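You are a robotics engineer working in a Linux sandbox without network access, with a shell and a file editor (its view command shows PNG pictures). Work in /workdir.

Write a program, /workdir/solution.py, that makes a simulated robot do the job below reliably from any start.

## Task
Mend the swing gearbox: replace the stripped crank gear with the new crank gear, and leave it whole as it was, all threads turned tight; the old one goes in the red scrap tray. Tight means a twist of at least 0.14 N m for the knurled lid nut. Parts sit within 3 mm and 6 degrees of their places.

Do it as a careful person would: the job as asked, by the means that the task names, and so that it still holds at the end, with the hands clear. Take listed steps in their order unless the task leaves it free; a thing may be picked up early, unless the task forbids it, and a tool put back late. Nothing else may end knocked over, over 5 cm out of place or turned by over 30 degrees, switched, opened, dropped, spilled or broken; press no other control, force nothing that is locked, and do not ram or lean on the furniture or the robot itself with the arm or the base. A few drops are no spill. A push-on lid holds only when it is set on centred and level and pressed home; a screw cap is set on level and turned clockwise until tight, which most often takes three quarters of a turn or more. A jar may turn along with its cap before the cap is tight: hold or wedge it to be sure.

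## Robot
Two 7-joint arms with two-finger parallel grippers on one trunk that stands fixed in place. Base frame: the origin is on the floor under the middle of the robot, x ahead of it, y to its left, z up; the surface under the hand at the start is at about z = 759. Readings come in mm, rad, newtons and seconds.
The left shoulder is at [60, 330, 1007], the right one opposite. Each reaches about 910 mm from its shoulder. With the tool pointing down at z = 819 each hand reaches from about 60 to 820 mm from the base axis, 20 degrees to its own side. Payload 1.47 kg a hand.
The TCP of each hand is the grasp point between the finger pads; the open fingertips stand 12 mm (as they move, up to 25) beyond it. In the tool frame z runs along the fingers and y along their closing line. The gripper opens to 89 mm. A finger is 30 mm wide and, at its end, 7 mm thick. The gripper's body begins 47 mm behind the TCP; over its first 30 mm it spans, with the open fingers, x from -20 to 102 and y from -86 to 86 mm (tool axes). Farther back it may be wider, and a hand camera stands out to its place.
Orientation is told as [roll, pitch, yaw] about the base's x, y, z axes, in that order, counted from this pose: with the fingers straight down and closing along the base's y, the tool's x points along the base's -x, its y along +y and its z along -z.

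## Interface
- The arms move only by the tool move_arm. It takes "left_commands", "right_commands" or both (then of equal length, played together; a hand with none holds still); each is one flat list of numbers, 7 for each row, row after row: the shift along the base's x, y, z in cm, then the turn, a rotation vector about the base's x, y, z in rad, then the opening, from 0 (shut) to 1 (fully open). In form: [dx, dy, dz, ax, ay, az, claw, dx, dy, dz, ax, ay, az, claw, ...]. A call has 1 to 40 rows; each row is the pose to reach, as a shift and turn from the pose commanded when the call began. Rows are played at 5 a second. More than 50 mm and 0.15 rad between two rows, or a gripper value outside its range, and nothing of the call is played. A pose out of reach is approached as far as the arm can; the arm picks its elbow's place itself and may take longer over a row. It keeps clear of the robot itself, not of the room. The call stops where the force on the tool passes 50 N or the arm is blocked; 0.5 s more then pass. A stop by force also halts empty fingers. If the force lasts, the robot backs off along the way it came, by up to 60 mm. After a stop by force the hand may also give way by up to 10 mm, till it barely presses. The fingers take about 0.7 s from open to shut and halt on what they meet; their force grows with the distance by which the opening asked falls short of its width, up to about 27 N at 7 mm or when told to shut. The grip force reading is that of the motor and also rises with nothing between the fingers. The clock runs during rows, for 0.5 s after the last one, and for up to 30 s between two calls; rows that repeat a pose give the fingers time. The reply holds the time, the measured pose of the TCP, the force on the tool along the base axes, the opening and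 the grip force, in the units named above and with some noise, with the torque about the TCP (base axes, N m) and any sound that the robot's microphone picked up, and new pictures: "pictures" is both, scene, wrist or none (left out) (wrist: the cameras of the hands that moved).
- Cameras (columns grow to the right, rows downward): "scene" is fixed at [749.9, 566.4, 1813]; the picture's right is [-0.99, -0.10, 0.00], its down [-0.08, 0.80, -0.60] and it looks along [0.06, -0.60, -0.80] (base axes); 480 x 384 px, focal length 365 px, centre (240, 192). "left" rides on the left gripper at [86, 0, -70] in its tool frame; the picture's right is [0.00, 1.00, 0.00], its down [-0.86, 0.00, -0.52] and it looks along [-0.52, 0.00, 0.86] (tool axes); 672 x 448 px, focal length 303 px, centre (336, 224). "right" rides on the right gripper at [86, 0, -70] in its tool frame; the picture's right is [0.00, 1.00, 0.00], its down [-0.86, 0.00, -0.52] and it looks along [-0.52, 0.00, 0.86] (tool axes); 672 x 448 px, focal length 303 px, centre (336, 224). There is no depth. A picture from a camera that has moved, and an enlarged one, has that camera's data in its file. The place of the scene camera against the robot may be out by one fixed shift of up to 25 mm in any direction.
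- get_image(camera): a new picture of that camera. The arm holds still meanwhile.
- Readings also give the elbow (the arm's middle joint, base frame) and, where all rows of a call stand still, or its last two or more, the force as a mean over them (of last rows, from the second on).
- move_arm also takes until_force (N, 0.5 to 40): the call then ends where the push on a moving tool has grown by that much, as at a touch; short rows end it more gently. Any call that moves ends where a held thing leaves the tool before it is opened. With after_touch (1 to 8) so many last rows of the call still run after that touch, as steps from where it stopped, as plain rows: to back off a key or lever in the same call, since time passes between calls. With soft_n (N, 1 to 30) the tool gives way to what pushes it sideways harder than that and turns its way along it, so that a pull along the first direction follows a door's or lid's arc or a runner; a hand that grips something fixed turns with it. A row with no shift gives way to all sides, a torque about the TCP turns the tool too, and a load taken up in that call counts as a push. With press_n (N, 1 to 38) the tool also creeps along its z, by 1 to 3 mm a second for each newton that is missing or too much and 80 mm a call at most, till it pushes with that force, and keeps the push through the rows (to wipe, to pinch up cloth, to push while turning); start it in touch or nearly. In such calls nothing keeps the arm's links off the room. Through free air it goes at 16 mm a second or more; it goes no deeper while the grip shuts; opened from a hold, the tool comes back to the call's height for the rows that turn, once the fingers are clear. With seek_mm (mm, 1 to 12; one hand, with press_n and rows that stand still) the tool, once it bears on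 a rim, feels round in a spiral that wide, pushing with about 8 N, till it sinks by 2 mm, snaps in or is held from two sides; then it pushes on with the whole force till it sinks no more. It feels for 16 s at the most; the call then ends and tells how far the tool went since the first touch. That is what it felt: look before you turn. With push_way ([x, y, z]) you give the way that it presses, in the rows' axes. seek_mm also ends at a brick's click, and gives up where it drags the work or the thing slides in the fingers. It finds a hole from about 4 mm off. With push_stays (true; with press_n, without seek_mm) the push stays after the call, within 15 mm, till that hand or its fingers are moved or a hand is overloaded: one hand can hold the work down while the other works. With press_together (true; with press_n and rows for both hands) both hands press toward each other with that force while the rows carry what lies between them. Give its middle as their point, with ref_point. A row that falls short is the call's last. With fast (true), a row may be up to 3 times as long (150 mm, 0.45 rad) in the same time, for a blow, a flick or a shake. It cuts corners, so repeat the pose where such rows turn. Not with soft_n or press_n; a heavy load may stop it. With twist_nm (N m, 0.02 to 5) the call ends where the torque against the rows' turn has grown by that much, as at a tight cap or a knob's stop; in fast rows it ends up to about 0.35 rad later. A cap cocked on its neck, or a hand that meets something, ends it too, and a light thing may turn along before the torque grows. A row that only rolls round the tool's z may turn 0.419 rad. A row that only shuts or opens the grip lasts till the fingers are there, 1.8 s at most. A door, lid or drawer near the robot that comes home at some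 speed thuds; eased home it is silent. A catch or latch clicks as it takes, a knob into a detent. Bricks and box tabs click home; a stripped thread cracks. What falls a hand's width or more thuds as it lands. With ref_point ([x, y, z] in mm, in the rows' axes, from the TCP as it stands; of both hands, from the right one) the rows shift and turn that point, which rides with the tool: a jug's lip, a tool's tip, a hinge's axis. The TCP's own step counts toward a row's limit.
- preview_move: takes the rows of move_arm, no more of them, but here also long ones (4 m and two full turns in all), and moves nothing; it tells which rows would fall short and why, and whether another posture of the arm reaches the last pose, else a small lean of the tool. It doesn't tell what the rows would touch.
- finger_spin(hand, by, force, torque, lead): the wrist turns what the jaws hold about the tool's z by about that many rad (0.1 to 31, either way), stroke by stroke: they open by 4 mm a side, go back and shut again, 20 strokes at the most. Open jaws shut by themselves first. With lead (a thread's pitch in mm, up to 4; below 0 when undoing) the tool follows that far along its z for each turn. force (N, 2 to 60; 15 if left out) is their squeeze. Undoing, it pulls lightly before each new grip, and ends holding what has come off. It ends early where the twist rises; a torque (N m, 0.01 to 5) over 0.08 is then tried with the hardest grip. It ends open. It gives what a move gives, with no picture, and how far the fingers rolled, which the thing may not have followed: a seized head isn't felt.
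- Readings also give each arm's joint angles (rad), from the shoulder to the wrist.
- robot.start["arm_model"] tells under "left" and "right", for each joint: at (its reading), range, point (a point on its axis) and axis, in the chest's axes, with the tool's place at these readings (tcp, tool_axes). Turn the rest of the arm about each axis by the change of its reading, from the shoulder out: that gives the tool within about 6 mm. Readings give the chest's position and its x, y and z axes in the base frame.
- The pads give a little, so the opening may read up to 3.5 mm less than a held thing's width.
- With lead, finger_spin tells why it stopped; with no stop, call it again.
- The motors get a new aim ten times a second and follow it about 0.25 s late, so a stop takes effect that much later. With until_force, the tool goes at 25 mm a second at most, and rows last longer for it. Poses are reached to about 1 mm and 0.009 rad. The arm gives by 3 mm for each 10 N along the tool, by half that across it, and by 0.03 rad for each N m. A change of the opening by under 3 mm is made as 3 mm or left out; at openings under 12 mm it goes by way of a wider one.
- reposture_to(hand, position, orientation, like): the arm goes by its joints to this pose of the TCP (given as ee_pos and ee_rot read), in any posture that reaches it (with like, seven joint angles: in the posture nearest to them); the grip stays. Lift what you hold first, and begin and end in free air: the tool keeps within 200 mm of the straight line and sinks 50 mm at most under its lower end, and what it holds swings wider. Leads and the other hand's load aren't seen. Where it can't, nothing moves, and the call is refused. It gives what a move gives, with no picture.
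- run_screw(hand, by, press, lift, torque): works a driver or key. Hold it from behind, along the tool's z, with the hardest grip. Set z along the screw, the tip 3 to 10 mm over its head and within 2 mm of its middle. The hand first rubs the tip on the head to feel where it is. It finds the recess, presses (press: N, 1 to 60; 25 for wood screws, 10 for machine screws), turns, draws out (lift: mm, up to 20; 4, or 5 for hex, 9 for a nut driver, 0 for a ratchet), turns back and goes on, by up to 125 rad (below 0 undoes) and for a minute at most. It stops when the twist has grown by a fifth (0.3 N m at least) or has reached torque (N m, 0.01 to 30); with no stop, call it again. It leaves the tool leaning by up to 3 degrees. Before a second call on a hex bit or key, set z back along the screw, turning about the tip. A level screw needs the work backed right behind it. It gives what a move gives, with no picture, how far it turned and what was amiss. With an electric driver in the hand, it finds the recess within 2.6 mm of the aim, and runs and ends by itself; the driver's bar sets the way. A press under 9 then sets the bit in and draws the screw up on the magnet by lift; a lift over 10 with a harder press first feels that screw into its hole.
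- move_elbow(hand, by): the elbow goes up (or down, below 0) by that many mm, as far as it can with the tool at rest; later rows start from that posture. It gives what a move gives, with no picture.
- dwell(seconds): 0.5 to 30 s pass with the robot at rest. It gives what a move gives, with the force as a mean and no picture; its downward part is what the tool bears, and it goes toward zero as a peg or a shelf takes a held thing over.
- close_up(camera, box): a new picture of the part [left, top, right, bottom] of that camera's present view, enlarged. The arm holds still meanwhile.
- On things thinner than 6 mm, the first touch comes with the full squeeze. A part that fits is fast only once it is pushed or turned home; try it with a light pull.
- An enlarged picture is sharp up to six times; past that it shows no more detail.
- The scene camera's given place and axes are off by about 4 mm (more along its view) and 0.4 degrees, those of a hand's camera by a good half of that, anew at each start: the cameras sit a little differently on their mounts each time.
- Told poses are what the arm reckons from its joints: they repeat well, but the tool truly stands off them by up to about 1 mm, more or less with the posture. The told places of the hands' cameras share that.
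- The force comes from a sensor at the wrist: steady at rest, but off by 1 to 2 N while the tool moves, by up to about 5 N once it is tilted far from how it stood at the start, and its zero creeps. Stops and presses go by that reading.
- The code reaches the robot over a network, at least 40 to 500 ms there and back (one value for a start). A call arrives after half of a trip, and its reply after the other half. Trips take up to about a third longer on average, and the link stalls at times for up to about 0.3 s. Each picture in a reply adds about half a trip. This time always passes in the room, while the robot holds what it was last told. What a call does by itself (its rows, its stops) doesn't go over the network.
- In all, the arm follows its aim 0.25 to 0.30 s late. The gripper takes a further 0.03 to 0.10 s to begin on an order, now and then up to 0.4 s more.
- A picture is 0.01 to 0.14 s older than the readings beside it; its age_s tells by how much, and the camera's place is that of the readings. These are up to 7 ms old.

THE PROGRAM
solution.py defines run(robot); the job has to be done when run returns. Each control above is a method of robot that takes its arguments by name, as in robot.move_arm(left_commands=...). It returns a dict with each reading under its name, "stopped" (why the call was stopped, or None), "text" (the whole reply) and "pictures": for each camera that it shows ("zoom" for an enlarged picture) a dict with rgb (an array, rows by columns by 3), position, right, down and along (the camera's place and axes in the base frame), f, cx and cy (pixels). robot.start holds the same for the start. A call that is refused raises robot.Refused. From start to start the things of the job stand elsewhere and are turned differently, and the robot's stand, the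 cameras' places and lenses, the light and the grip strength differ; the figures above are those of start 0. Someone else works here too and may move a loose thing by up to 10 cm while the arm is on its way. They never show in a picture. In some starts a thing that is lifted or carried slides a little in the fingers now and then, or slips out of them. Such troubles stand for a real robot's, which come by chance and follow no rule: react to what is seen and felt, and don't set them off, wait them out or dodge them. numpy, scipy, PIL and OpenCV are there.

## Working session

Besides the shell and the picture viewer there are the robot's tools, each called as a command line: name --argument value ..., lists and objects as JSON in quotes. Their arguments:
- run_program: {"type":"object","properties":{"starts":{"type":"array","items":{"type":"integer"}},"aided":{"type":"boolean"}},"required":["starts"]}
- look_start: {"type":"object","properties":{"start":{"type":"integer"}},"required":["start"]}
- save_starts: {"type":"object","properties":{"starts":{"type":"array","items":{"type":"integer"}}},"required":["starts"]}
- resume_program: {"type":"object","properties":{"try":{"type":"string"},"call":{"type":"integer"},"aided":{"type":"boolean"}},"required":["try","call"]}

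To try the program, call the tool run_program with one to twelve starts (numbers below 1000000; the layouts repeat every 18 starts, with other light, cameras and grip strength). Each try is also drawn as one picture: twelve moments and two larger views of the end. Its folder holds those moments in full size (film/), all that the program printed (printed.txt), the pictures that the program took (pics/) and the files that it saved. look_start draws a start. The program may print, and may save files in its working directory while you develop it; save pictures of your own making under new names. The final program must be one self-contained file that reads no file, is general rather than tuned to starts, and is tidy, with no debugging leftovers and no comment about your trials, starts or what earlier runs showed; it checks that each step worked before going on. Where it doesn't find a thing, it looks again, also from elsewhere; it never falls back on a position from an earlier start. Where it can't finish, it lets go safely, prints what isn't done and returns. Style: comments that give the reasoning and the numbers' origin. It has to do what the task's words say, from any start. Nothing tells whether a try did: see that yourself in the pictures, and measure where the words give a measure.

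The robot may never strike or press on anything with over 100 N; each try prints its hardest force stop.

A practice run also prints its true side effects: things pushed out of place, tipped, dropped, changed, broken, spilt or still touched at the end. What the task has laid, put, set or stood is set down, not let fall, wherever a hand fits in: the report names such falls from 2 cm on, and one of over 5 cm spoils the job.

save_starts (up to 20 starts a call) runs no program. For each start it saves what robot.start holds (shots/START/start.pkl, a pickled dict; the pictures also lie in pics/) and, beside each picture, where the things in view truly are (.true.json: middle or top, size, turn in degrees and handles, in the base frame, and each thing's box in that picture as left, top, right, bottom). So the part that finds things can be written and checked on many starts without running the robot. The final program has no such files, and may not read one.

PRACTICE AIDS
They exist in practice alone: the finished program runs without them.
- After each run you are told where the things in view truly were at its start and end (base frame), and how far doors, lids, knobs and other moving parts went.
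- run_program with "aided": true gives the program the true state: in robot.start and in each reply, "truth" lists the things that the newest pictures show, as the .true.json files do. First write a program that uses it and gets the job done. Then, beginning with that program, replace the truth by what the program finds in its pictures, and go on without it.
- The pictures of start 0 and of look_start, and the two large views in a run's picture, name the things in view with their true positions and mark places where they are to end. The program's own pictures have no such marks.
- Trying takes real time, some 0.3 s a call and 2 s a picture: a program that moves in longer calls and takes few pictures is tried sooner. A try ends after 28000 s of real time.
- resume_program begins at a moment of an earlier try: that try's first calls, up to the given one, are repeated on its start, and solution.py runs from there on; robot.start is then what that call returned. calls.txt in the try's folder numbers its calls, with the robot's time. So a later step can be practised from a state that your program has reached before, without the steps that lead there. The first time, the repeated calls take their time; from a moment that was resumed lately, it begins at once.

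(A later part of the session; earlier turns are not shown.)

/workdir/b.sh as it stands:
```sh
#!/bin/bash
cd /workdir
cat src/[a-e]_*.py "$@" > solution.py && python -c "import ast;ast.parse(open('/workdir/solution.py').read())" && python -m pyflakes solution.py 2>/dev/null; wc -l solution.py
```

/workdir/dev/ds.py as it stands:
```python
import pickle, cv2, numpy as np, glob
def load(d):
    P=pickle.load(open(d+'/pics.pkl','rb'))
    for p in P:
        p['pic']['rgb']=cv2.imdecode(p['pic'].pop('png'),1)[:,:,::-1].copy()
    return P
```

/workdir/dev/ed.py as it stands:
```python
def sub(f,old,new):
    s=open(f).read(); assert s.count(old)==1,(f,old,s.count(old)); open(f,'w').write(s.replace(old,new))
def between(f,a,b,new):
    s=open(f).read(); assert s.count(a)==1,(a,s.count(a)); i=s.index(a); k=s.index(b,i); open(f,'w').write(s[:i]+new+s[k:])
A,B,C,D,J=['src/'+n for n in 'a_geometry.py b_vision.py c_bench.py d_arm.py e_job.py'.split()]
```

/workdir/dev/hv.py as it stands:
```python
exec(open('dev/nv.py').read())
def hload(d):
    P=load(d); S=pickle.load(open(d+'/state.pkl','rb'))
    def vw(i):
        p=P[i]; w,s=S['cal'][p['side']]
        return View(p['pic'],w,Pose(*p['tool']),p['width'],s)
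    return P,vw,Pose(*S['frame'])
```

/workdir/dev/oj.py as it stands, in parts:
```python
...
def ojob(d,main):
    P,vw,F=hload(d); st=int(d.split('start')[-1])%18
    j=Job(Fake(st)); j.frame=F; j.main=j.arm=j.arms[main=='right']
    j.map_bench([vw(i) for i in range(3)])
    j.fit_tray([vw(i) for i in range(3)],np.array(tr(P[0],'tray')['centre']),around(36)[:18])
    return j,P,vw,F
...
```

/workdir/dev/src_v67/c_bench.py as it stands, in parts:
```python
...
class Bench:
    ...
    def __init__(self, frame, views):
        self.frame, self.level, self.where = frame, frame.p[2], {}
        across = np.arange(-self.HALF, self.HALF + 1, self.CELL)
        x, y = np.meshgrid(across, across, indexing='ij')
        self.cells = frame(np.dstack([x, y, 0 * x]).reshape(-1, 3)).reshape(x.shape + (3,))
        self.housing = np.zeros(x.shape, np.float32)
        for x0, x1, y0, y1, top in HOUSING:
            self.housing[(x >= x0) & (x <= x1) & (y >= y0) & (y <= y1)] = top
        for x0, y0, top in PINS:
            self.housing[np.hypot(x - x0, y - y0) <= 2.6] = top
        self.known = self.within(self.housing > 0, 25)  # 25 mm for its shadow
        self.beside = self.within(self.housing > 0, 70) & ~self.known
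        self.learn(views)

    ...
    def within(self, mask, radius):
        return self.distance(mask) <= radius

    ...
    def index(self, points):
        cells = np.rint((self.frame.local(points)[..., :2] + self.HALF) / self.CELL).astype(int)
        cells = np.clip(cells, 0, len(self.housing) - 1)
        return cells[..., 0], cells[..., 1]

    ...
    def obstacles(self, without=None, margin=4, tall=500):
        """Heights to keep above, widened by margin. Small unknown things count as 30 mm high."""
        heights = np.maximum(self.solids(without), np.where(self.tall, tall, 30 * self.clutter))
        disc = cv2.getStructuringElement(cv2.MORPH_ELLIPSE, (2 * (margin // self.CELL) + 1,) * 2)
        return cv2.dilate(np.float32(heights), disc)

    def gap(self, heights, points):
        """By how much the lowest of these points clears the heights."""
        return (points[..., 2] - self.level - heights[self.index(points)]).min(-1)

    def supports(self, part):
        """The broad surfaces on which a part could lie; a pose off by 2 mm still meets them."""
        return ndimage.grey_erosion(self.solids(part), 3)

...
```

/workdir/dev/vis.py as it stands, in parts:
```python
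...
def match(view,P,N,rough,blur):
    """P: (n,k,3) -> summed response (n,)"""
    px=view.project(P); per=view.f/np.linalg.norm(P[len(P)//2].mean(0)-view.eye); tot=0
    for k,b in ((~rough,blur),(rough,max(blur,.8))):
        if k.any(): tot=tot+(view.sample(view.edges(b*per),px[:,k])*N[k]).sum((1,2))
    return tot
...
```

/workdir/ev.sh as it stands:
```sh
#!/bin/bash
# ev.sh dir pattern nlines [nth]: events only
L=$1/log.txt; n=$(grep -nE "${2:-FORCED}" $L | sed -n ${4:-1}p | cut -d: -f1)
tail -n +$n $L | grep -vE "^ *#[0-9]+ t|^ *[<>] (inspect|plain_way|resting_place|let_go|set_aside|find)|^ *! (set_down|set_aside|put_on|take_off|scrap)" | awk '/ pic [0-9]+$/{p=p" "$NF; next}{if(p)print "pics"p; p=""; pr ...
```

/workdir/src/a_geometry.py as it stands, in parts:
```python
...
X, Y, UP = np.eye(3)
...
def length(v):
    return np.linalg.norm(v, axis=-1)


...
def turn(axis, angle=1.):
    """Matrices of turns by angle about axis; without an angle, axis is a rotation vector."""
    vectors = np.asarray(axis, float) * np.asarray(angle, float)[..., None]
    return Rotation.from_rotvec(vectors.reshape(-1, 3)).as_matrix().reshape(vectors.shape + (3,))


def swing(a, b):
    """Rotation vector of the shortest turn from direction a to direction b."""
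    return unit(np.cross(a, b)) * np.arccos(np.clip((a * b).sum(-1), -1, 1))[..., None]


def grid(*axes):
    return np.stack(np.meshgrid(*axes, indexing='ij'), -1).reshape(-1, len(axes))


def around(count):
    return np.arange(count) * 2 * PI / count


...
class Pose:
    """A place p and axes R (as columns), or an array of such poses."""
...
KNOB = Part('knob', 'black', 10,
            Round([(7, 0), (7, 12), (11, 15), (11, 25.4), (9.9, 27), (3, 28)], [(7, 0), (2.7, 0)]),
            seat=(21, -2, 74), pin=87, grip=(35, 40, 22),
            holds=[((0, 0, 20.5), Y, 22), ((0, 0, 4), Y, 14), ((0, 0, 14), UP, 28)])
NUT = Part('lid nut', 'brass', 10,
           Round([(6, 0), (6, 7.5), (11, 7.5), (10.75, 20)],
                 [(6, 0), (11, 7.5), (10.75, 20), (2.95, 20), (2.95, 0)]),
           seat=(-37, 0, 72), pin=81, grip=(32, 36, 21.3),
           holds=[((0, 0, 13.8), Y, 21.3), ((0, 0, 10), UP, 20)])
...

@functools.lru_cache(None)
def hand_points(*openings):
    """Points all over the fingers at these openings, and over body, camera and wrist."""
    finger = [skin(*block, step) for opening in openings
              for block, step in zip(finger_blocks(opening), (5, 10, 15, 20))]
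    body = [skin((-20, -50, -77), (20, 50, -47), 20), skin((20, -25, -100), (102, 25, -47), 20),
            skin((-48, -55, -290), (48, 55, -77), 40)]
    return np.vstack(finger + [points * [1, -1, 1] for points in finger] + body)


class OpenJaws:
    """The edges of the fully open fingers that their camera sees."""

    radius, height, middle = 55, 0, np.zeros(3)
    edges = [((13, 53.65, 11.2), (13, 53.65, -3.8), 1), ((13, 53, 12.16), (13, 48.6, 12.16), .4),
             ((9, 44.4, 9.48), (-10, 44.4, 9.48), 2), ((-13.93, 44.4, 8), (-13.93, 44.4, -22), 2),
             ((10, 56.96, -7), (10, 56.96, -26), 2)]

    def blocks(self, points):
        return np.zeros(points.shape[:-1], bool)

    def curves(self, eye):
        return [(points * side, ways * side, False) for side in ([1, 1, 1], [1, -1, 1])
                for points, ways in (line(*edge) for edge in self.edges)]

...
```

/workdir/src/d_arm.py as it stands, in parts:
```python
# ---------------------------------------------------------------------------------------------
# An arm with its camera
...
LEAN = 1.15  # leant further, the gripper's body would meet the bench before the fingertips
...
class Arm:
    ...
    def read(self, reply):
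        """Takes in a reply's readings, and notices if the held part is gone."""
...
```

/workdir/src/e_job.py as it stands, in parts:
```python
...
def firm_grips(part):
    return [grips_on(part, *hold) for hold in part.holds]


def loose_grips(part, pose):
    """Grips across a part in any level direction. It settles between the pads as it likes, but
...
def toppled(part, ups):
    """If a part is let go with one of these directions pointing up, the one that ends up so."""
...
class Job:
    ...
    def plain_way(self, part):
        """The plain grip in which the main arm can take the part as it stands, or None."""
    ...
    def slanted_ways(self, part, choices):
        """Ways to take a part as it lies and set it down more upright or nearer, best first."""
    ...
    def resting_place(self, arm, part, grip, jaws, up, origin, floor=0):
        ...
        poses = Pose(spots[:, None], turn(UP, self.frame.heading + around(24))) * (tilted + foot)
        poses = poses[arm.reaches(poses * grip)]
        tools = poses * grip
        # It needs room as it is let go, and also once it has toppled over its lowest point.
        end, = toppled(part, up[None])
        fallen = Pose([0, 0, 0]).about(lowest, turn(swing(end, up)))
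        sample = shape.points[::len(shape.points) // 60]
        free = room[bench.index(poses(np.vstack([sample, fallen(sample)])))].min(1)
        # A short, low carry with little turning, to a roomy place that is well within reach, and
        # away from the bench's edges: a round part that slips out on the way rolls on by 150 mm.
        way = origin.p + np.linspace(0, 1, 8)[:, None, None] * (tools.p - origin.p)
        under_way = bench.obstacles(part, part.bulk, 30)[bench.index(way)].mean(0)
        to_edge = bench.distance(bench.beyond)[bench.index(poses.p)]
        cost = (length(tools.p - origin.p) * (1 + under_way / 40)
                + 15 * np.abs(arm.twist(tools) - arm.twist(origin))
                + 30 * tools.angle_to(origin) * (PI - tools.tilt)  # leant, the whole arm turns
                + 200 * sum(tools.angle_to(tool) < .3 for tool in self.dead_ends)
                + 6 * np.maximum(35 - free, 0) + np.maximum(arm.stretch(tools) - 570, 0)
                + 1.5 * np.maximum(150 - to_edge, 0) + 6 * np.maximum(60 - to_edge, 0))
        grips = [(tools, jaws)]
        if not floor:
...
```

run_program --starts '[131]' --aided true

```text
start 131: the program ran to its end; ended at 2580 s after 1209 calls; force stops 0; side effects: none; picture: runs/070_start131/film.png
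truly, at the start (base frame, mm): new crank gear middle [468.0, 399.0, 772.0], turned 22.0 degrees; gearbox lid middle [567.0, 437.0, 823.0], turned -45.0 degrees; knurled lid nut middle [541.0, 463.0, 841.0], turned -45.0 degrees; swing knob middle [581.0, 421.0, 847.0], turned -45.0 degrees; swing scrap top [428.0, 561.0, 763.0], turned 173.0 degrees; red scrap tray middle [428.0, 561.0, 771.0], turned 173.0 degrees
truly, at the end (base frame, mm): worm wheel middle [581.0, 421.0, 812.0], turned -45.0 degrees; gearbox lid middle [568.0, 437.0, 823.0], turned -45.0 degrees; knurled lid nut middle [541.0, 463.0, 841.0], turned -32.0 degrees; swing knob middle [606.0, 449.0, 781.0], turned -46.0 degrees; stripped crank gear middle [437.0, 563.0, 776.0], turned -60.0 degrees; swing scrap top [431.0, 564.0, 763.0], turned 173.0 degrees; red scrap tray middle [431.0, 564.0, 771.0], turned 173.0 degrees
truly, parts that move: press ram slides from 0 (shut) to 44 (open) mm: -0 at the start, -0 to -0 on the way, -0 at the end; left front guard clip turns from 0 (shut) to 90 (open) degrees: 90 at the start, 90 to 90 on the way, 90 at the end
lift the lid off: dropped; the lid is not where it was; the lid will not stand up
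push the knob home: dropped; there is no way to take hold of the knob; there is no way to take hold of the knob; there is no way to take hold of the knob; there is no way to take hold of the knob; there is no way to take hold of the knob; there is no way to take hold of the knob; there is no way to take hold of the knob; there is no way to take hold of the knob; there is no way to take hold of the knob; there is no way to take hold of the knob
Giving up: too often. Not done: push the knob home; see that the stripped gear is still in the tray.
calls 1209 clock 2579.7 cpu 675
```

```bash
cd /workdir && ./ev.sh runs/070_start131 "FORCED" 75 1 | cut -c1-150 | grep -v "preview" | head -70; ./ev.sh runs/070_start131 "FORCED DROP knob" 14 1; cat dev/oj.py
```

```text
FORCED DROP lid [-46.95 33.79 119.2 ]
> take_off lid 
pics 12
pics 13
pics 14
pics 15
pics 16
pics 17
recognise lid [620.5 586.65 767.2 ] 1.57 <[623.8 574.8 774.5] yaw 133 lean 0> ERR [-0.28 -0.26 -0.46]
> shift lid 
> take lid <[-30.6 26.8 -13.3] hd 0 tilt 60.0> [14.40,2.40] 
pics 18
judge inspect lid 1.67 <[624.3 574.7 774.6] yaw 133 lean 1> ERR [ 0.31 -0.36 -0.44] 
> set_down <[560. 633.9 806.9] hd 152 tilt 60.0> 
< shift None 3.9s 
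pics 19
pics 20
pics 21
pics 22
pics 23
pics 24
recognise lid [508.5 634.65 767.2 ] 1.53 <[487. 638.5 774. ] yaw 170 lean 0> ERR [-1.09 -0.54 -1.01]
> shift lid 
> take lid <[-38.4 -26.8 -17.8] hd 0 tilt 60.0> [18.40,2.40] 
pics 25
judge inspect lid 0.18 <[493.4 650.4 775.4] yaw 172 lean 1> ERR [-74.64 5.18 0.45] 
! take Setback('the lid is not where it was') 
! shift Setback('the lid is not where it was') 
> take_off lid 
pics 26
pics 27
pics 28
pics 29
pics 30
pics 31
recognise lid [580.5 642.65 767.2 ] 1.60 <[567.1 643.8 774.1] yaw 172 lean 0> ERR [-0.97 -1.21 -0.92]
> shift lid 
> take lid <[-30.6 26.8 -13.3] hd 0 tilt 60.0> [18.40,2.40] 
pics 32
judge inspect lid 1.71 <[567.2 644. 775.6] yaw 172 lean 0> ERR [-0.8 -0.99 0.6 ] 
> set_down <[534.4 676.2 806.9] hd 152 tilt 60.0> 
pics 33
pics 34
pics 35
pics 36
FORCED DROP knob [19.11 72.9 95.73]
! insert Setback('dropped') 
> put_on knob 
#473 preview every row is in reach
pics 84
#477 preview every row is in reach
pics 85
#480 preview every row is in reach
pics 86
#483 preview every row is in reach
pics 87
#486 preview every row is in reach
pics 88
#489 preview every row is in reach
exec(open('dev/hv.py').read())
class Fake:
    class Refused(Exception): pass
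    def __init__(s,start): s.start=pickle.load(open(f'shots/{start}/start.pkl','rb'))
    def preview_move(s,**k): return {'text':''}
def ojob(d,main):
    P,vw,F=hload(d); st=int(d.split('start')[-1])%18
    j=Job(Fake(st)); j.frame=F; j.main=j.arm=j.arms[main=='right']
    j.map_bench([vw(i) for i in range(3)])
    j.fit_tray([vw(i) for i in range(3)],np.array(tr(P[0],'tray')['centre']),around(36)[:18])
    return j,P,vw,F
def put(j,part,xy,R=None):
    j.bench.note(part,Pose([*xy,j.bench.level],j.frame.R if R is None else R))
```

```bash
cd /workdir && cat dev/hv.py; grep -n "recognise knob" runs/070_start131/log.txt runs/066_start139/log.txt | head -30 | cut -c1-170; grep -B12 "recognise knob" runs/070_start131/log.txt | grep " pic " | head -3;  grep -B12 "recognise knob" runs/066_start139/log.txt | grep " pic " | head -3
```

```text
exec(open('dev/nv.py').read())
def hload(d):
    P=load(d); S=pickle.load(open(d+'/state.pkl','rb'))
    def vw(i):
        p=P[i]; w,s=S['cal'][p['side']]
        return View(p['pic'],w,Pose(*p['tool']),p['width'],s)
    return P,vw,Pose(*S['frame'])
runs/070_start131/log.txt:769:   recognise knob [614.   436.65 822.2 ] 0.37 <[604.7 452.6 833.7] hd 127 tilt 76.3> ERR [ 7.55 -6.71 55.99]
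runs/070_start131/log.txt:779:   recognise knob [661.5  404.15 857.2 ] 0.42 <[662.6 392.3 859.4] hd 136 tilt 84.5> ERR [ 47.18 -46.44  79.7 ]
runs/070_start131/log.txt:789:   recognise knob [641.5  436.65 857.2 ] 0.28 <[638.5 438.  845.8] hd -129 tilt 64.6> ERR [ 23.54 -19.88  70.85]
runs/070_start131/log.txt:805:   recognise knob [866.5  394.15 767.2 ] 0.55 <[886.6 405.  761.7] hd -129 tilt 67.5> ERR [270.59 -52.16 -13.98]
runs/070_start131/log.txt:827:   recognise knob [591.5  459.15 822.2 ] 0.36 <[578.5 476.4 834.1] hd 139 tilt 98.7> ERR [-16.17  19.44  51.  ]
runs/070_start131/log.txt:854:   recognise knob [616.5  431.65 817.2 ] 0.35 <[615.2 439.7 830. ] hd -43 tilt 86.3> ERR [ 19.41 -18.81  49.91]
runs/070_start131/log.txt:864:   recognise knob [661.5  406.65 857.2 ] 0.40 <[662.2 393.  858.6] hd 120 tilt 61.4> ERR [ 50.54 -45.04  84.25]
runs/070_start131/log.txt:874:   recognise knob [589.   464.15 827.2 ] 0.37 <[578.  477.6 835.6] hd 140 tilt 100.2> ERR [-16.99  20.37  52.08]
runs/070_start131/log.txt:890:   recognise knob [864.   396.65 772.2 ] 0.66 <[864.8 386.2 764.8] hd 31 tilt 80.8> ERR [268.7  -53.14 -13.96]
runs/070_start131/log.txt:915:   recognise knob [616.5  431.65 817.2 ] 0.29 <[616.8 438.9 828.4] hd -45 tilt 86.0> ERR [ 20.64 -19.92  48.42]
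runs/070_start131/log.txt:942:   recognise knob [616.5  431.65 817.2 ] 0.27 <[616.5 438.5 830.7] hd 133 tilt 93.0> ERR [ 20.39 -20.43  49.  ]
runs/070_start131/log.txt:952:   recognise knob [661.5  404.15 857.2 ] 0.40 <[662.5 393.  858.7] hd 120 tilt 63.7> ERR [ 49.81 -45.39  83.95]
runs/070_start131/log.txt:962:   recognise knob [861.5  394.15 772.2 ] 0.64 <[884.7 406.9 765.1] hd -135 tilt 81.5> ERR [269.12 -52.03 -13.88]
runs/070_start131/log.txt:990:   recognise knob [616.5  431.65 817.2 ] 0.27 <[620.  420.5 807.3] hd 128 tilt 87.2> ERR [  4.29 -18.44  27.  ]
runs/070_start131/log.txt:1000:   recognise knob [619.   426.65 812.2 ] 0.29 <[611.1 445.4 832.6] hd 118 tilt 79.8> ERR [ 12.77 -15.08  54.04]
runs/070_start131/log.txt:1027:   recognise knob [616.5  431.65 817.2 ] 0.50 <[638.8 421.9 829.1] hd -46 tilt 87.2> ERR [ 22.93 -17.22  48.76]
runs/070_start131/log.txt:1037:   recognise knob [661.5  406.65 857.2 ] 0.44 <[662.3 392.1 858.5] hd 136 tilt 85.9> ERR [ 46.81 -46.68  78.47]
runs/070_start131/log.txt:1047:   recognise knob [861.5  394.15 772.2 ] 0.65 <[864.6 386.3 764.8] hd -130 tilt 81.1> ERR [268.26 -52.85 -14.01]
runs/070_start131/log.txt:1075:   recognise knob [619.   426.65 812.2 ] 0.09 <[625.4 416.1 809.5] hd 137 tilt 86.0> ERR [ 11.26 -21.61  29.49]
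runs/070_start131/log.txt:1102:   recognise knob [594.   454.15 817.2 ] 0.31 <[583.4 472.  835.2] hd 141 tilt 106.6> ERR [-11.4   15.67  50.15]
runs/070_start131/log.txt:1112:   recognise knob [661.5  406.65 857.2 ] 0.41 <[662.  393.  858.3] hd 120 tilt 63.0> ERR [ 49.52 -45.39  83.63]
runs/070_start131/log.txt:1122:   recognise knob [861.5  394.15 772.2 ] 0.64 <[864.8 386.  763.8] hd -143 tilt 81.9> ERR [268.47 -53.08 -15.19]
runs/070_start131/log.txt:1150:   recognise knob [619.   426.65 812.2 ] 0.20 <[625.6 417.9 809.4] hd 134 tilt 79.9> ERR [ 11.38 -20.03  30.83]
runs/070_start131/log.txt:1177:   recognise knob [594.   454.15 817.2 ] 0.07 <[588.1 469.3 835.3] yaw -69 lean 26> ERR [-16.3   14.23  41.78]
runs/070_start131/log.txt:1187:   recognise knob [661.5  406.65 857.2 ] 0.32 <[662.6 393.2 858.5] hd 121 tilt 54.8> ERR [ 49.76 -46.64  85.56]
runs/070_start131/log.txt:1197:   recognise knob [639.   436.65 857.2 ] 0.23 <[637.6 438.1 846.5] hd -127 tilt 61.8> ERR [ 24.26 -20.84  72.15]
runs/070_start131/log.txt:1213:   recognise knob [606.5  454.15 777.2 ] 0.44 <[605.3 448.4 794.9] yaw 4 lean 0> ERR [-0.64 -0.66 -0.1 ]
runs/070_start131/log.txt:1223:   recognise knob [861.5  394.15 772.2 ] 0.65 <[864.8 386.3 764.7] hd -143 tilt 80.4> ERR [268.58 -52.98 -13.99]
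runs/070_start131/log.txt:1233:   recognise knob [619.   426.65 817.2 ] 0.04 <[606.6 405.  811. ] hd 53 tilt 80.4> ERR [  9.04 -33.06  32.33]
runs/070_start131/log.txt:1255:   recognise knob [616.5  431.65 817.2 ] 0.35 <[636.  419.  839.9] hd 135 tilt 91.4> ERR [ 20.15 -20.08  58.59]
   #482 pic 86
   #485 pic 87
   #488 pic 88
   #251 pic 44
   #253 pic 45
   #255 pic 46
```

```bash
cd /workdir && cat dev/nv.py | head -30; python - <<'E'
import pickle,cv2,numpy as np
P=pickle.load(open('runs/070_start131/pics.pkl','rb'))
ims=[cv2.resize(cv2.imdecode(P[i]['pic']['png'],1),(448,299)) for i in (84,85,86,87,88,89)]
cv2.imwrite('/tmp/a.png',np.vstack([np.hstack(ims[:3]),np.hstack(ims[3:])]))
E
sed -n 750,770p runs/070_start131/log.txt | cut -c1-120
```

```text
import sys,glob,time,json,pickle; sys.path.insert(0,'dev')
from ds import load; from mont import mont
import os
for f in sorted(glob.glob('src/[a-z]_*.py')): exec(compile(open(f).read(),f,'exec'))
np.set_printoptions(suppress=True,precision=2,linewidth=200)
PARTS=dict(knob=KNOB,nut=NUT,lid=LID,wheel=WHEEL,old=OLD_GEAR,new=NEW_GEAR,tray=TRAY)
NAMES=dict(knob='swing knob',nut='knurled lid nut',lid='gearbox lid',wheel='worm wheel',old='stripped crank gear',new='new crank gear',tray='red scrap tray')
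def tool_of(pos,rot): return Pose(pos,Rotation.from_euler('xyz',rot).as_matrix()@DOWN)
def tool(p): return tool_of(p['pos'],p['rot'])
def tr(p,n):
    o=[o for o in p['truth'] if o['name']==NAMES[n]]; return o[0] if o else None
def truth(p,n):
    o=tr(p,n)
    return o and Pose(np.array(o['centre'])-PARTS[n].shape.middle,turn(UP,np.radians(o['yaw'])))
RUNS=sorted(glob.glob('runs/02[34]_*'))
def setup(d):
    P=load(d); C=[p for p in P if p['tag']=='survey']
    shift=camera_shift([p['pic'] for p in C],tool(C[0])); white=bench_colour(C[0]['pic']['rgb'])
    return P,(lambda p:View(p['pic'],white,tool(p),p['width'],shift)),shift
def draw(v,items,tag='',gam=.6):
    im=(255*(v.rgb[:,:,::-1]/255.)**gam).astype('u1').copy()
    for s,q in items:
        for x in v.project(q(Outline(s,q,v).points)): cv2.circle(im,(int(round(x[0]*16)),int(round(x[1]*16))),16,(0,0,255),-1,cv2.LINE_AA,4)
    cv2.putText(im,tag,(4,22),0,0.7,(255,0,255),2); return im
   #473 preview every row is in reach
   #474 t1102.7 l 2r <[617.6 459.6 885.7] yaw -45 lean 0> F [-0.2 -0.5  0. ] w 0.0 j [ 0.02  0.43 -0.29  1.73  0.14  1. 
   #475 t1104.9 l 7r <[ 441.9  560.1 1048.7] yaw -45 lean 0> F [-0.1 -0.6  0. ] w 88.3 j [-0.09 -0.12 -0.43  1.93 -0.06 
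   #476 pic 84
   #477 preview every row is in reach
   #478 t1107.0 l 4r <[ 531.9  471.7 1049. ] yaw -45 lean 0> F [-0.2 -0.5 -0.2] w 88.3 j [ 0.01  0.05 -0.31  1.75  0.02 
   #479 pic 85
   #480 preview every row is in reach
   #481 t1108.9 l 4r <[ 619.3  383.9 1049.8] yaw -45 lean 0> F [-0.1 -0.6  0. ] w 88.3 j [ 0.09  0.3  -0.23  1.42  0.07 
   #482 pic 86
   #483 preview every row is in reach
   #484 t1115.1 l 5r <[605.5 451.  887.8] yaw -47 lean 0> F [-0.2 -0.7  0. ] w 88.3 j [ 0.01  0.38 -0.26  1.78  0.11  0.
   #485 pic 87
   #486 preview every row is in reach
   #487 t1119.8 l 18r <[606.3 450.7 897.1] yaw -168 lean 0> F [-0.3 -0.6 -0.1] w 88.3 j [-0.24  0.36  0.03  1.77 -0.01  
   #488 pic 88
   #489 preview every row is in reach
   #490 t1124.3 l 17r <[606.  451.2 897.2] yaw 72 lean 0> F [-0.2 -0.6  0. ] w 88.3 j [-0.49  0.38  0.32  1.77 -0.14  1.
   #491 pic 89
   recognise knob [614.   436.65 822.2 ] 0.37 <[604.7 452.6 833.7] hd 127 tilt 76.3> ERR [ 7.55 -6.71 55.99]
   #492 preview every row is in reach
```

View /tmp/a.png

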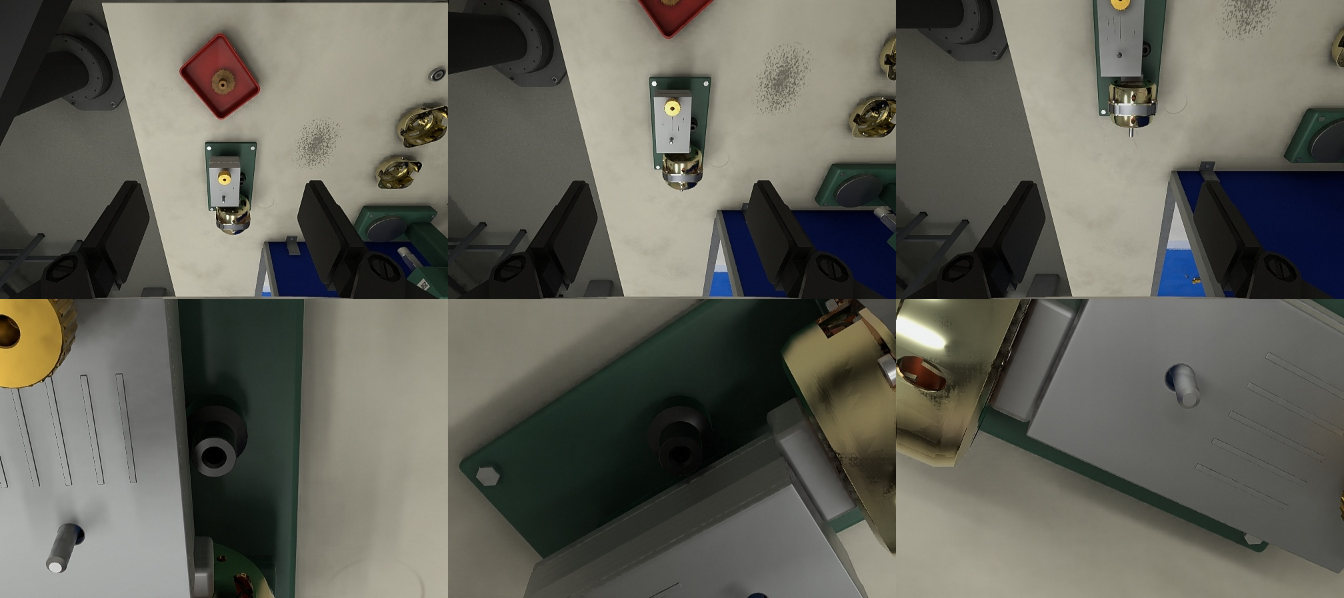

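```bash
cd /workdir && cat > dev/shifts.py <<'E'
import sys,re,glob
def tilt(s):
    m=re.search(r'tilt ([\d.]+)',s)
    if m: return round(float(m[1]))
    m=re.search(r'lean (\d+)',s); return 180-int(m[1])
name=sys.argv[1]
for d in sys.argv[2:]:
    try: L=open(d+'/log.txt').read().split('\n')
    except: continue
    cur=None; i=0; pend=None
    for l in L:
        s=l.strip()
        if s.startswith(f'recognise {name} [') :
            sc=float(re.search(r'\] (-?[\d.]+) <',s)[1])
            if sc>.8:
                cur=tilt(s[s.index('<'):])
                if pend and 'down' in pend: print(d[5:],pend,'->',cur); pend=None
        elif s.startswith(f'> shift {name}') and s==f'> shift {name}': 
            if pend and 'down' in pend: print(d[5:],pend,'-> (assumed)')
            pend=dict(frm=cur)
        elif s.startswith('> take ') and pend is not None and 'grip' not in pend:
            pend['grip']=re.sub(r' +',' ',s[s.index('<'):])
        elif s.startswith('> take ') and pend is not None:
            if 'down' in pend: print(d[5:],pend,'-> taken')
            pend=None
        elif s.startswith('> set_down') and pend is not None and 'down' not in pend: pend['down']=tilt(s)
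        elif s.startswith(('FORCED','! shift')): pend=None
E
python dev/shifts.py lid runs/0[4-7]* | sed "s/'//g; s/[{}]//g"
```

```text
042_start10 frm: None, grip: <[ 0. 0. 25.] yaw 0 lean 0> 68 56, down: 0 -> (assumed)
042_start10 frm: None, grip: <[-36. 0. 25.] yaw 0 lean 0> 68 56, down: 0 -> (assumed)
042_start10 frm: None, grip: <[ 0. 0. 25.] yaw -180 lean 0> 68 56, down: 0 -> (assumed)
042_start10 frm: None, grip: <[-36. 0. 25.] yaw -180 lean 0> 68 56, down: 0 -> (assumed)
042_start10 frm: None, grip: <[36. 0. 25.] yaw -180 lean 0> 68 56, down: 0 -> taken
060_start111 frm: 180, grip: <[ 30.6 -26.8 -13.3] hd 180 tilt 60.0> [18.40,2.40], down: 60 -> 180
060_start111 frm: 180, grip: <[-45.2 0. -10. ] hd 0 tilt 60.0> [72,56], down: 60 -> 0
060_start111 frm: 0, grip: <[ 0. 0. 25.] yaw -180 lean 0> [68,56], down: 0 -> taken
060_start97 frm: 179, grip: <[ 45.2 0. -10. ] hd 180 tilt 60.0> [72,56], down: 60 -> 2
066_start127 frm: 29, grip: <[-14.1 -42.3 8. ] hd 158 tilt 90.0> [28,16], down: 30 -> 1
066_start131 frm: 180, grip: <[-30.6 26.8 -13.3] hd 0 tilt 60.0> [18.40,2.40], down: 60 -> 179
066_start136 frm: 180, grip: <[-30.6 26.8 -13.3] hd 0 tilt 60.0> [18.40,2.40], down: 60 -> 180
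066_start136 frm: 180, grip: <[-46.8 5.6 -16.7] hd -90 tilt 52.5> [18.40,2.40], down: 90 -> 102
066_start136 frm: 102, grip: <[ 0. -35.3 8. ] hd 0 tilt 90.0> [32,16], down: 30 -> 179
066_start136 frm: 179, grip: <[-30.6 -26.8 -13.3] hd 0 tilt 60.0> [18.40,2.40], down: 60 -> 175
066_start136 frm: 180, grip: <[ 30.6 -26.8 -13.3] hd 180 tilt 60.0> [18.40,2.40], down: 60 -> (assumed)
070_start131 frm: 180, grip: <[-30.6 26.8 -13.3] hd 0 tilt 60.0> [14.40,2.40], down: 60 -> 180
070_start131 frm: 180, grip: <[-30.6 26.8 -13.3] hd 0 tilt 60.0> [18.40,2.40], down: 60 -> 180
070_start131 frm: 180, grip: <[-38.4 26.8 -17.8] hd 0 tilt 60.0> [18.40,2.40], down: 60 -> 180
070_start131 frm: 180, grip: <[ 46.8 10.4 -11.4] hd -90 tilt 60.0> [18.40,2.40], down: 90 -> 90
070_start131 frm: 90, grip: <[ 0. 35.3 8. ] hd -0 tilt 90.0> [32,16], down: 30 -> 0
```

```bash
cd /workdir && cat > dev/recs.py <<'E'
import sys,re,glob,collections,numpy as np
T=collections.defaultdict(list);Fa=collections.defaultdict(list)
for d in sys.argv[1:]:
    try: L=open(d+'/log.txt').read().split('\n')
    except: continue
    for l in L:
        m=re.match(r' *recognise (.*?) \[.*?\] (-?[\d.]+) <.*ERR \[(.*)\]',l)
        if m:
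            e=np.linalg.norm([float(x) for x in m[3].split()])
            (T if e<6 else Fa)[m[1]].append((float(m[2]),d[5:].replace('_start',':')))
for k in T:
    t=sorted(T[k]); f=sorted(Fa[k])[::-1]
    print(k,len(t),'true lowest',t[:7],'\n   ',len(f),'false highest',[x for x in f if x[1]!='070:131'][:6])
E
python dev/recs.py runs/04[4-9]* runs/0[5-7]* | sed "s/'//g"
```

```text
new crank gear 79 true lowest [(0.6, 062:101), (0.75, 062:101), (0.8, 062:101), (0.86, 062:101), (0.87, 062:101), (0.95, 062:101), (1.06, 066:141)] 
    27 false highest [(0.82, 057:1019), (0.55, 066:130), (0.53, 066:130), (0.46, 062:101), (0.42, 062:101), (0.41, 062:101)]
lid nut 16 true lowest [(1.39, 060:101), (1.45, 044:58), (1.5, 044:61), (1.53, 044:61), (1.6, 044:60), (1.6, 066:134), (1.63, 044:60)] 
    1 false highest [(1.21, 066:130)]
knob 26 true lowest [(0.44, 070:131), (0.47, 070:131), (1.07, 066:139), (1.13, 066:139), (1.16, 066:139), (1.17, 066:139), (1.18, 066:139)] 
    49 false highest []
worm wheel 14 true lowest [(1.17, 060:106), (1.29, 062:101), (1.31, 060:111), (1.42, 062:101), (1.49, 062:101), (1.5, 062:101), (1.68, 060:106)] 
    0 false highest []
lid 37 true lowest [(1.06, 066:136), (1.26, 060:97), (1.31, 060:97), (1.36, 064:110), (1.39, 060:97), (1.49, 066:127), (1.53, 070:131)] 
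    26 false highest [(0.75, 066:141), (0.58, 066:136), (0.55, 066:141), (0.55, 066:136), (0.53, 060:111), (0.52, 066:136)]
stripped crank gear 8 true lowest [(1.1, 066:139), (1.2, 060:111), (1.31, 060:106), (1.4, 062:101), (1.44, 060:106), (1.57, 062:101), (1.61, 060:111)] 
    0 false highest []
```

```bash
cd /workdir && grep -n "recognise knob\|FORCED" runs/066_start139/log.txt | head -5 | cut -c1-150; grep "set_frame" runs/066_start139/log.txt | tail -1; python - <<'E'
import pickle,cv2,numpy as np
P=pickle.load(open('runs/066_start139/pics.pkl','rb'))
ims=[cv2.resize(cv2.imdecode(P[i]['pic']['png'],1),(448,299)) for i in (41,42,43,44,45,46)]
cv2.imwrite('/tmp/a.png',np.vstack([np.hstack(ims[:3]),np.hstack(ims[3:])]))
S=pickle.load(open('runs/066_start139/state.pkl','rb')); print(S['frame'])
E
```

```text
184: FORCED DROP stripped crank gear [-43.51 -25.44 130.48]
228:   FORCED DROP stripped crank gear [211.22 -34.35  82.12]
456:  FORCED DROP knob [ 42.46  54.75 132.12]
474:   recognise knob [ 665.01 -135.29  782.1 ] 1.07 <[ 662.4 -133.5  766.7] hd -0 tilt 9.7> ERR [ 1.29  0.43 -0.54]
496:   recognise knob [ 665.01 -135.29  782.1 ] 1.13 <[ 659.2 -135.9  766.2] hd 105 tilt 1.4> ERR [ 0.29 -0.57 -0.82]
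  > set_frame [ 608.02 -114.07  833.1 ] [609.97 -55.52 831.1 ] 
(array([610.00863671, -92.79251576, 759.10004933]), array([[ 0.00116355,  0.99999932,  0.        ],
       [-0.99999932,  0.00116355,  0.        ],
       [ 0.        ,  0.        ,  1.        ]]))
```

View /tmp/a.png

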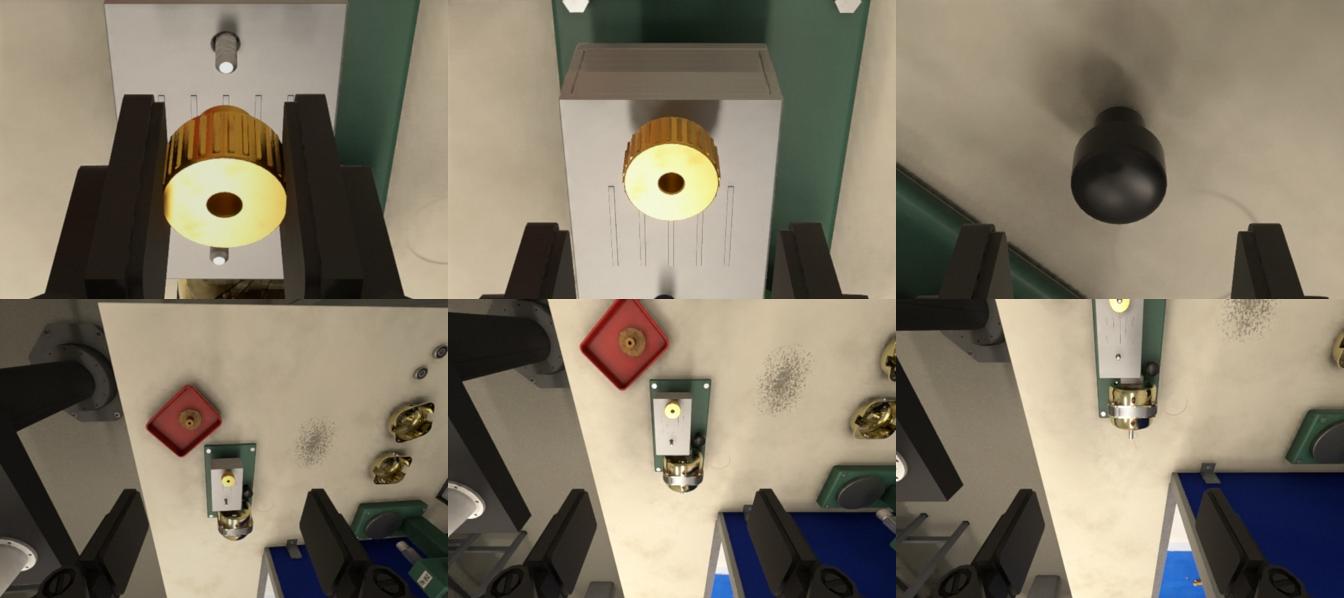

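```bash
cd /workdir && cat > /tmp/nook.py <<'E'
exec(open('dev/oj.py').read())
import sys
j,P,vw,F=ojob('runs/066_start139','right')
for p in (KNOB,NUT): j.bench.where.pop(p)
j.bench.where[NUT]=F*Pose(NUT.seat)
part=KNOB
rng=np.random.default_rng(0)
us=range(-70,131,15)
for kind in ('up','lie'):
  print(kind,'u=',list(us))
  for v in (88,76,64,52,40,-40,-52,-64):
    row=''
    for u in us:
        R=F.R if kind=='up' else turn(UP,rng.uniform(0,6.28))@turn(Y,np.radians(80))
        pose=Pose(F([u,v,0]),R); pose=pose+(F([u,v,0])-pose(part.shape.middle))
        pose=pose+UP*-j.bench.gap(j.bench.supports(part),pose(part.shape.points))
        if pose.p[2]>F.p[2]+30: row+='  #'; continue
        j.bench.where[part]=pose
        if j.plain_way(part) is not None: row+='  P'; continue
        w=j.slanted_ways(part,firm_grips(part))
        if w: row+='  f'; continue
        w=j.slanted_ways(part,loose_grips(part,pose))
        row+='  l' if w else '  X'
    print(f'{v:4d}',row,flush=True)
E
time python /tmp/nook.py
```

```text
up u= [-70, -55, -40, -25, -10, 5, 20, 35, 50, 65, 80, 95, 110, 125]
  88   P  P  P  f  f  X  f  f  P  P  P  P  P  P
  76   P  P  P  f  f  f  f  f  f  f  f  f  f  f
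  64   P  P  P  P  P  P  f  f  f  #  #  #  #  #
  52   f  P  P  P  P  f  f  f  f  #  #  #  #  #
  40   f  f  f  f  f  X  X  X  #  #  #  #  #  #
 -40   f  f  f  f  f  f  f  f  f  f  f  f  f  f
 -52   f  f  f  f  f  P  P  f  f  f  f  f  f  f
 -64   f  f  f  f  P  P  P  P  P  P  P  P  P  P
lie u= [-70, -55, -40, -25, -10, 5, 20, 35, 50, 65, 80, 95, 110, 125]
  88   f  f  l  l  l  l  f  f  f  f  f  f  f  f
  76   f  f  f  f  l  l  f  f  l  f  f  f  f  f
  64   f  f  f  f  l  f  f  f  f  #  #  #  #  #
  52   f  f  f  f  f  l  f  X  #  #  #  #  #  #
  40   f  f  l  #  #  X  #  #  #  #  #  #  #  #
 -40   l  f  #  #  #  #  #  #  #  f  f  f  f  f
 -52   l  X  X  f  f  f  f  f  f  f  f  f  f  f
 -64   f  f  f  f  f  f  f  f  f  f  f  f  f  f
real	5m8.508s
user	4m23.808s
sys	0m45.559s
```

```bash
cd /workdir && python - <<'E'
exec(open('dev/ed.py').read())
between(J,"@functools.lru_cache(None)\ndef rests(part):","# ------------",'''@functools.lru_cache(None)
def rests(part):
    """Directions in a part's frame that may point up when it is let go. For each, how far from
    upright it then ends, even if it was tilted 6 degrees more, and how far it has to fall."""
    spins, tilts = grid(around(16), np.radians([0, 8, 16, *range(30, 181, 15)])).T
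    ups, steeper = (turn(UP, spins) @ turn(Y, tilts + more) @ UP for more in (0, .1))
    ends = toppled(part, steeper)
    return ups, np.arccos(ends[:, 2]), length(swing(ups, ends))


def best_rests(part, grips, jaws):
    """For each grip, the best of these ways to set the part down before the hand meets the bench:
    the direction that is then up, and a cost, which is infinite if there is none."""
    ups, tilts, falls = rests(part)
    floor = (part.shape.points @ ups.T).min(0)
    lowest = np.array([(grip(hand_points(*jaws)) @ ups.T).min(0) for grip in grips])
    lean = np.arccos(np.clip(-grips.axis @ ups.T, -1, 1))
    # Held by one wall, the lid has a finger inside it, and must not be left to fall onto that.
    costs = 3 * tilts + (10 if jaws.width < 6 else 1.5) * falls + lean ** 2 / 2
    costs[(lowest < floor + 1.5) | (lean > LEAN)] = np.inf
    return ups[costs.argmin(1)], costs.min(1)


''')
sub(J,'''        # A short, low carry with little turning, to a roomy place that is well within reach, and
        # away from the bench's edges: a round part that slips out on the way rolls on by 150 mm.
        way = origin.p + np.linspace(0, 1, 8)[:, None, None] * (tools.p - origin.p)
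        under_way = bench.obstacles(part, part.bulk, 30)[bench.index(way)].mean(0)
''','''        # A short, low carry with little turning, to a roomy place that is well within reach. A part
        # that slips out on the way should stay out of the nook, and rolls on by up to 150 mm.
        way = origin.p + np.linspace(0, 1, 12)[:, None, None] * (tools.p - origin.p)
        heights = bench.obstacles(part, part.bulk, 30) + 150 * bench.nook
        under_way = heights[bench.index(way)].mean(0)
''')
sub(C,'''        self.known = self.within(self.housing > 0, 25)''','''        # On the base plate between box and motor there is hardly room for the fingers.
        self.nook = (self.housing == 8) & (x > 0) & (y > 0)
        self.known = self.within(self.housing > 0, 25)''')
E
./b.sh dev/hook.py dev/drophook.py; awk 'length>100' src/*.py
```

```text
1935 solution.py
```

run_program --starts '[136,139]' --aided true

```text
start 136: the program ran to its end; ended at 1169 s after 530 calls; force stops 0; side effects: none; picture: runs/071_start136/film.png
truly, at the start (base frame, mm): new crank gear middle [493.0, 117.0, 772.0], turned 38.0 degrees; gearbox lid middle [567.0, -58.0, 823.0], turned -45.0 degrees; knurled lid nut middle [541.0, -32.0, 841.0], turned -45.0 degrees; swing knob middle [581.0, -74.0, 847.0], turned -45.0 degrees; swing scrap top [422.0, -20.0, 763.0], turned -92.0 degrees; red scrap tray middle [422.0, -20.0, 771.0], turned -92.0 degrees
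truly, at the end (base frame, mm): worm wheel middle [581.0, -74.0, 812.0], turned -41.0 degrees; gearbox lid middle [567.0, -57.0, 823.0], turned -45.0 degrees; knurled lid nut middle [541.0, -32.0, 841.0], turned 62.0 degrees; swing knob middle [581.0, -74.0, 847.0], turned -136.0 degrees; stripped crank gear middle [423.0, -12.0, 776.0], turned -60.0 degrees; swing scrap top [422.0, -20.0, 763.0], turned -92.0 degrees; sponge middle [495.0, 566.0, 916.0]; nail brush middle [580.0, 637.0, 917.0], turned -53.0 degrees
truly, parts that move: press ram slides from 0 (shut) to 44 (open) mm: -0 at the start, -0 to -0 on the way, -0 at the end; press lever turns from 0 (shut) to 115 (open) degrees: -0 at the start, -0 to -0 on the way, -0 at the end; left front guard clip turns from 0 (shut) to 90 (open) degrees: 90 at the start, 90 to 90 on the way, 90 at the end
pull the knob off: dropped
unscrew the lid nut: dropped
lift the lid off: it slipped out of the fingers
lift the worm wheel out: dropped
screw the lid nut tight: it slipped out of the fingers
The gearbox is mended.
calls 530 clock 1168.9 cpu 159

start 139: the program ran to its end; ended at 3 s after 6 calls; force stops 0; side effects: none; picture: runs/071_start139/film.png
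truly, at the start (base frame, mm): new crank gear middle [696.0, -96.0, 772.0], turned -96.0 degrees; gearbox lid middle [610.0, -92.0, 823.0], turned -90.0 degrees; knurled lid nut middle [610.0, -55.0, 841.0], turned -90.0 degrees; swing knob middle [608.0, -113.0, 847.0], turned -90.0 degrees; swing scrap top [538.0, 21.0, 763.0], turned 41.0 degrees; red scrap tray middle [538.0, 21.0, 771.0], turned 41.0 degrees
truly, at the end (base frame, mm): new crank gear middle [696.0, -96.0, 772.0], turned -96.0 degrees; gearbox lid middle [610.0, -92.0, 823.0], turned -90.0 degrees; knurled lid nut middle [610.0, -55.0, 841.0], turned -90.0 degrees; swing knob middle [608.0, -113.0, 847.0], turned -90.0 degrees; swing scrap top [538.0, 21.0, 763.0], turned 41.0 degrees; red scrap tray middle [538.0, 21.0, 771.0], turned 41.0 degrees
Giving up: 1.0011273957158962 is not a number from 0 to 1. Not done: find the gearbox, the tray and the new gear; pull the knob off; unscrew the lid nut; lift the lid off; lift the worm wheel out; put the stripped gear into the scrap tray; fit the new crank gear; fit the worm wheel; fit the lid; screw the lid nut tight; push the knob home; see that the stripped gear is still in the tray.
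File "solution.py", line 971, in reset
    self.play(self.route([high], step=45))
    ~~~~~~~~~^^^^^^^^^^^^^^^^^^^^^^^^^^^^^
  File "solution.py", line 950, in play
    reply = self.robot.move_arm(**self.commands(poses[first:first + 40]), **options)
  File "solution.py", line 1838, in g
    r=f(**k); _CALLS[0]+=1; _CLOCK[0]=r.get('clock',_CLOCK[0])
           ~~~~~~~~~~~~^^
Refused: 1.0011273957158962 is not a number from 0 to 1

calls 0 clock 0 cpu 2
```

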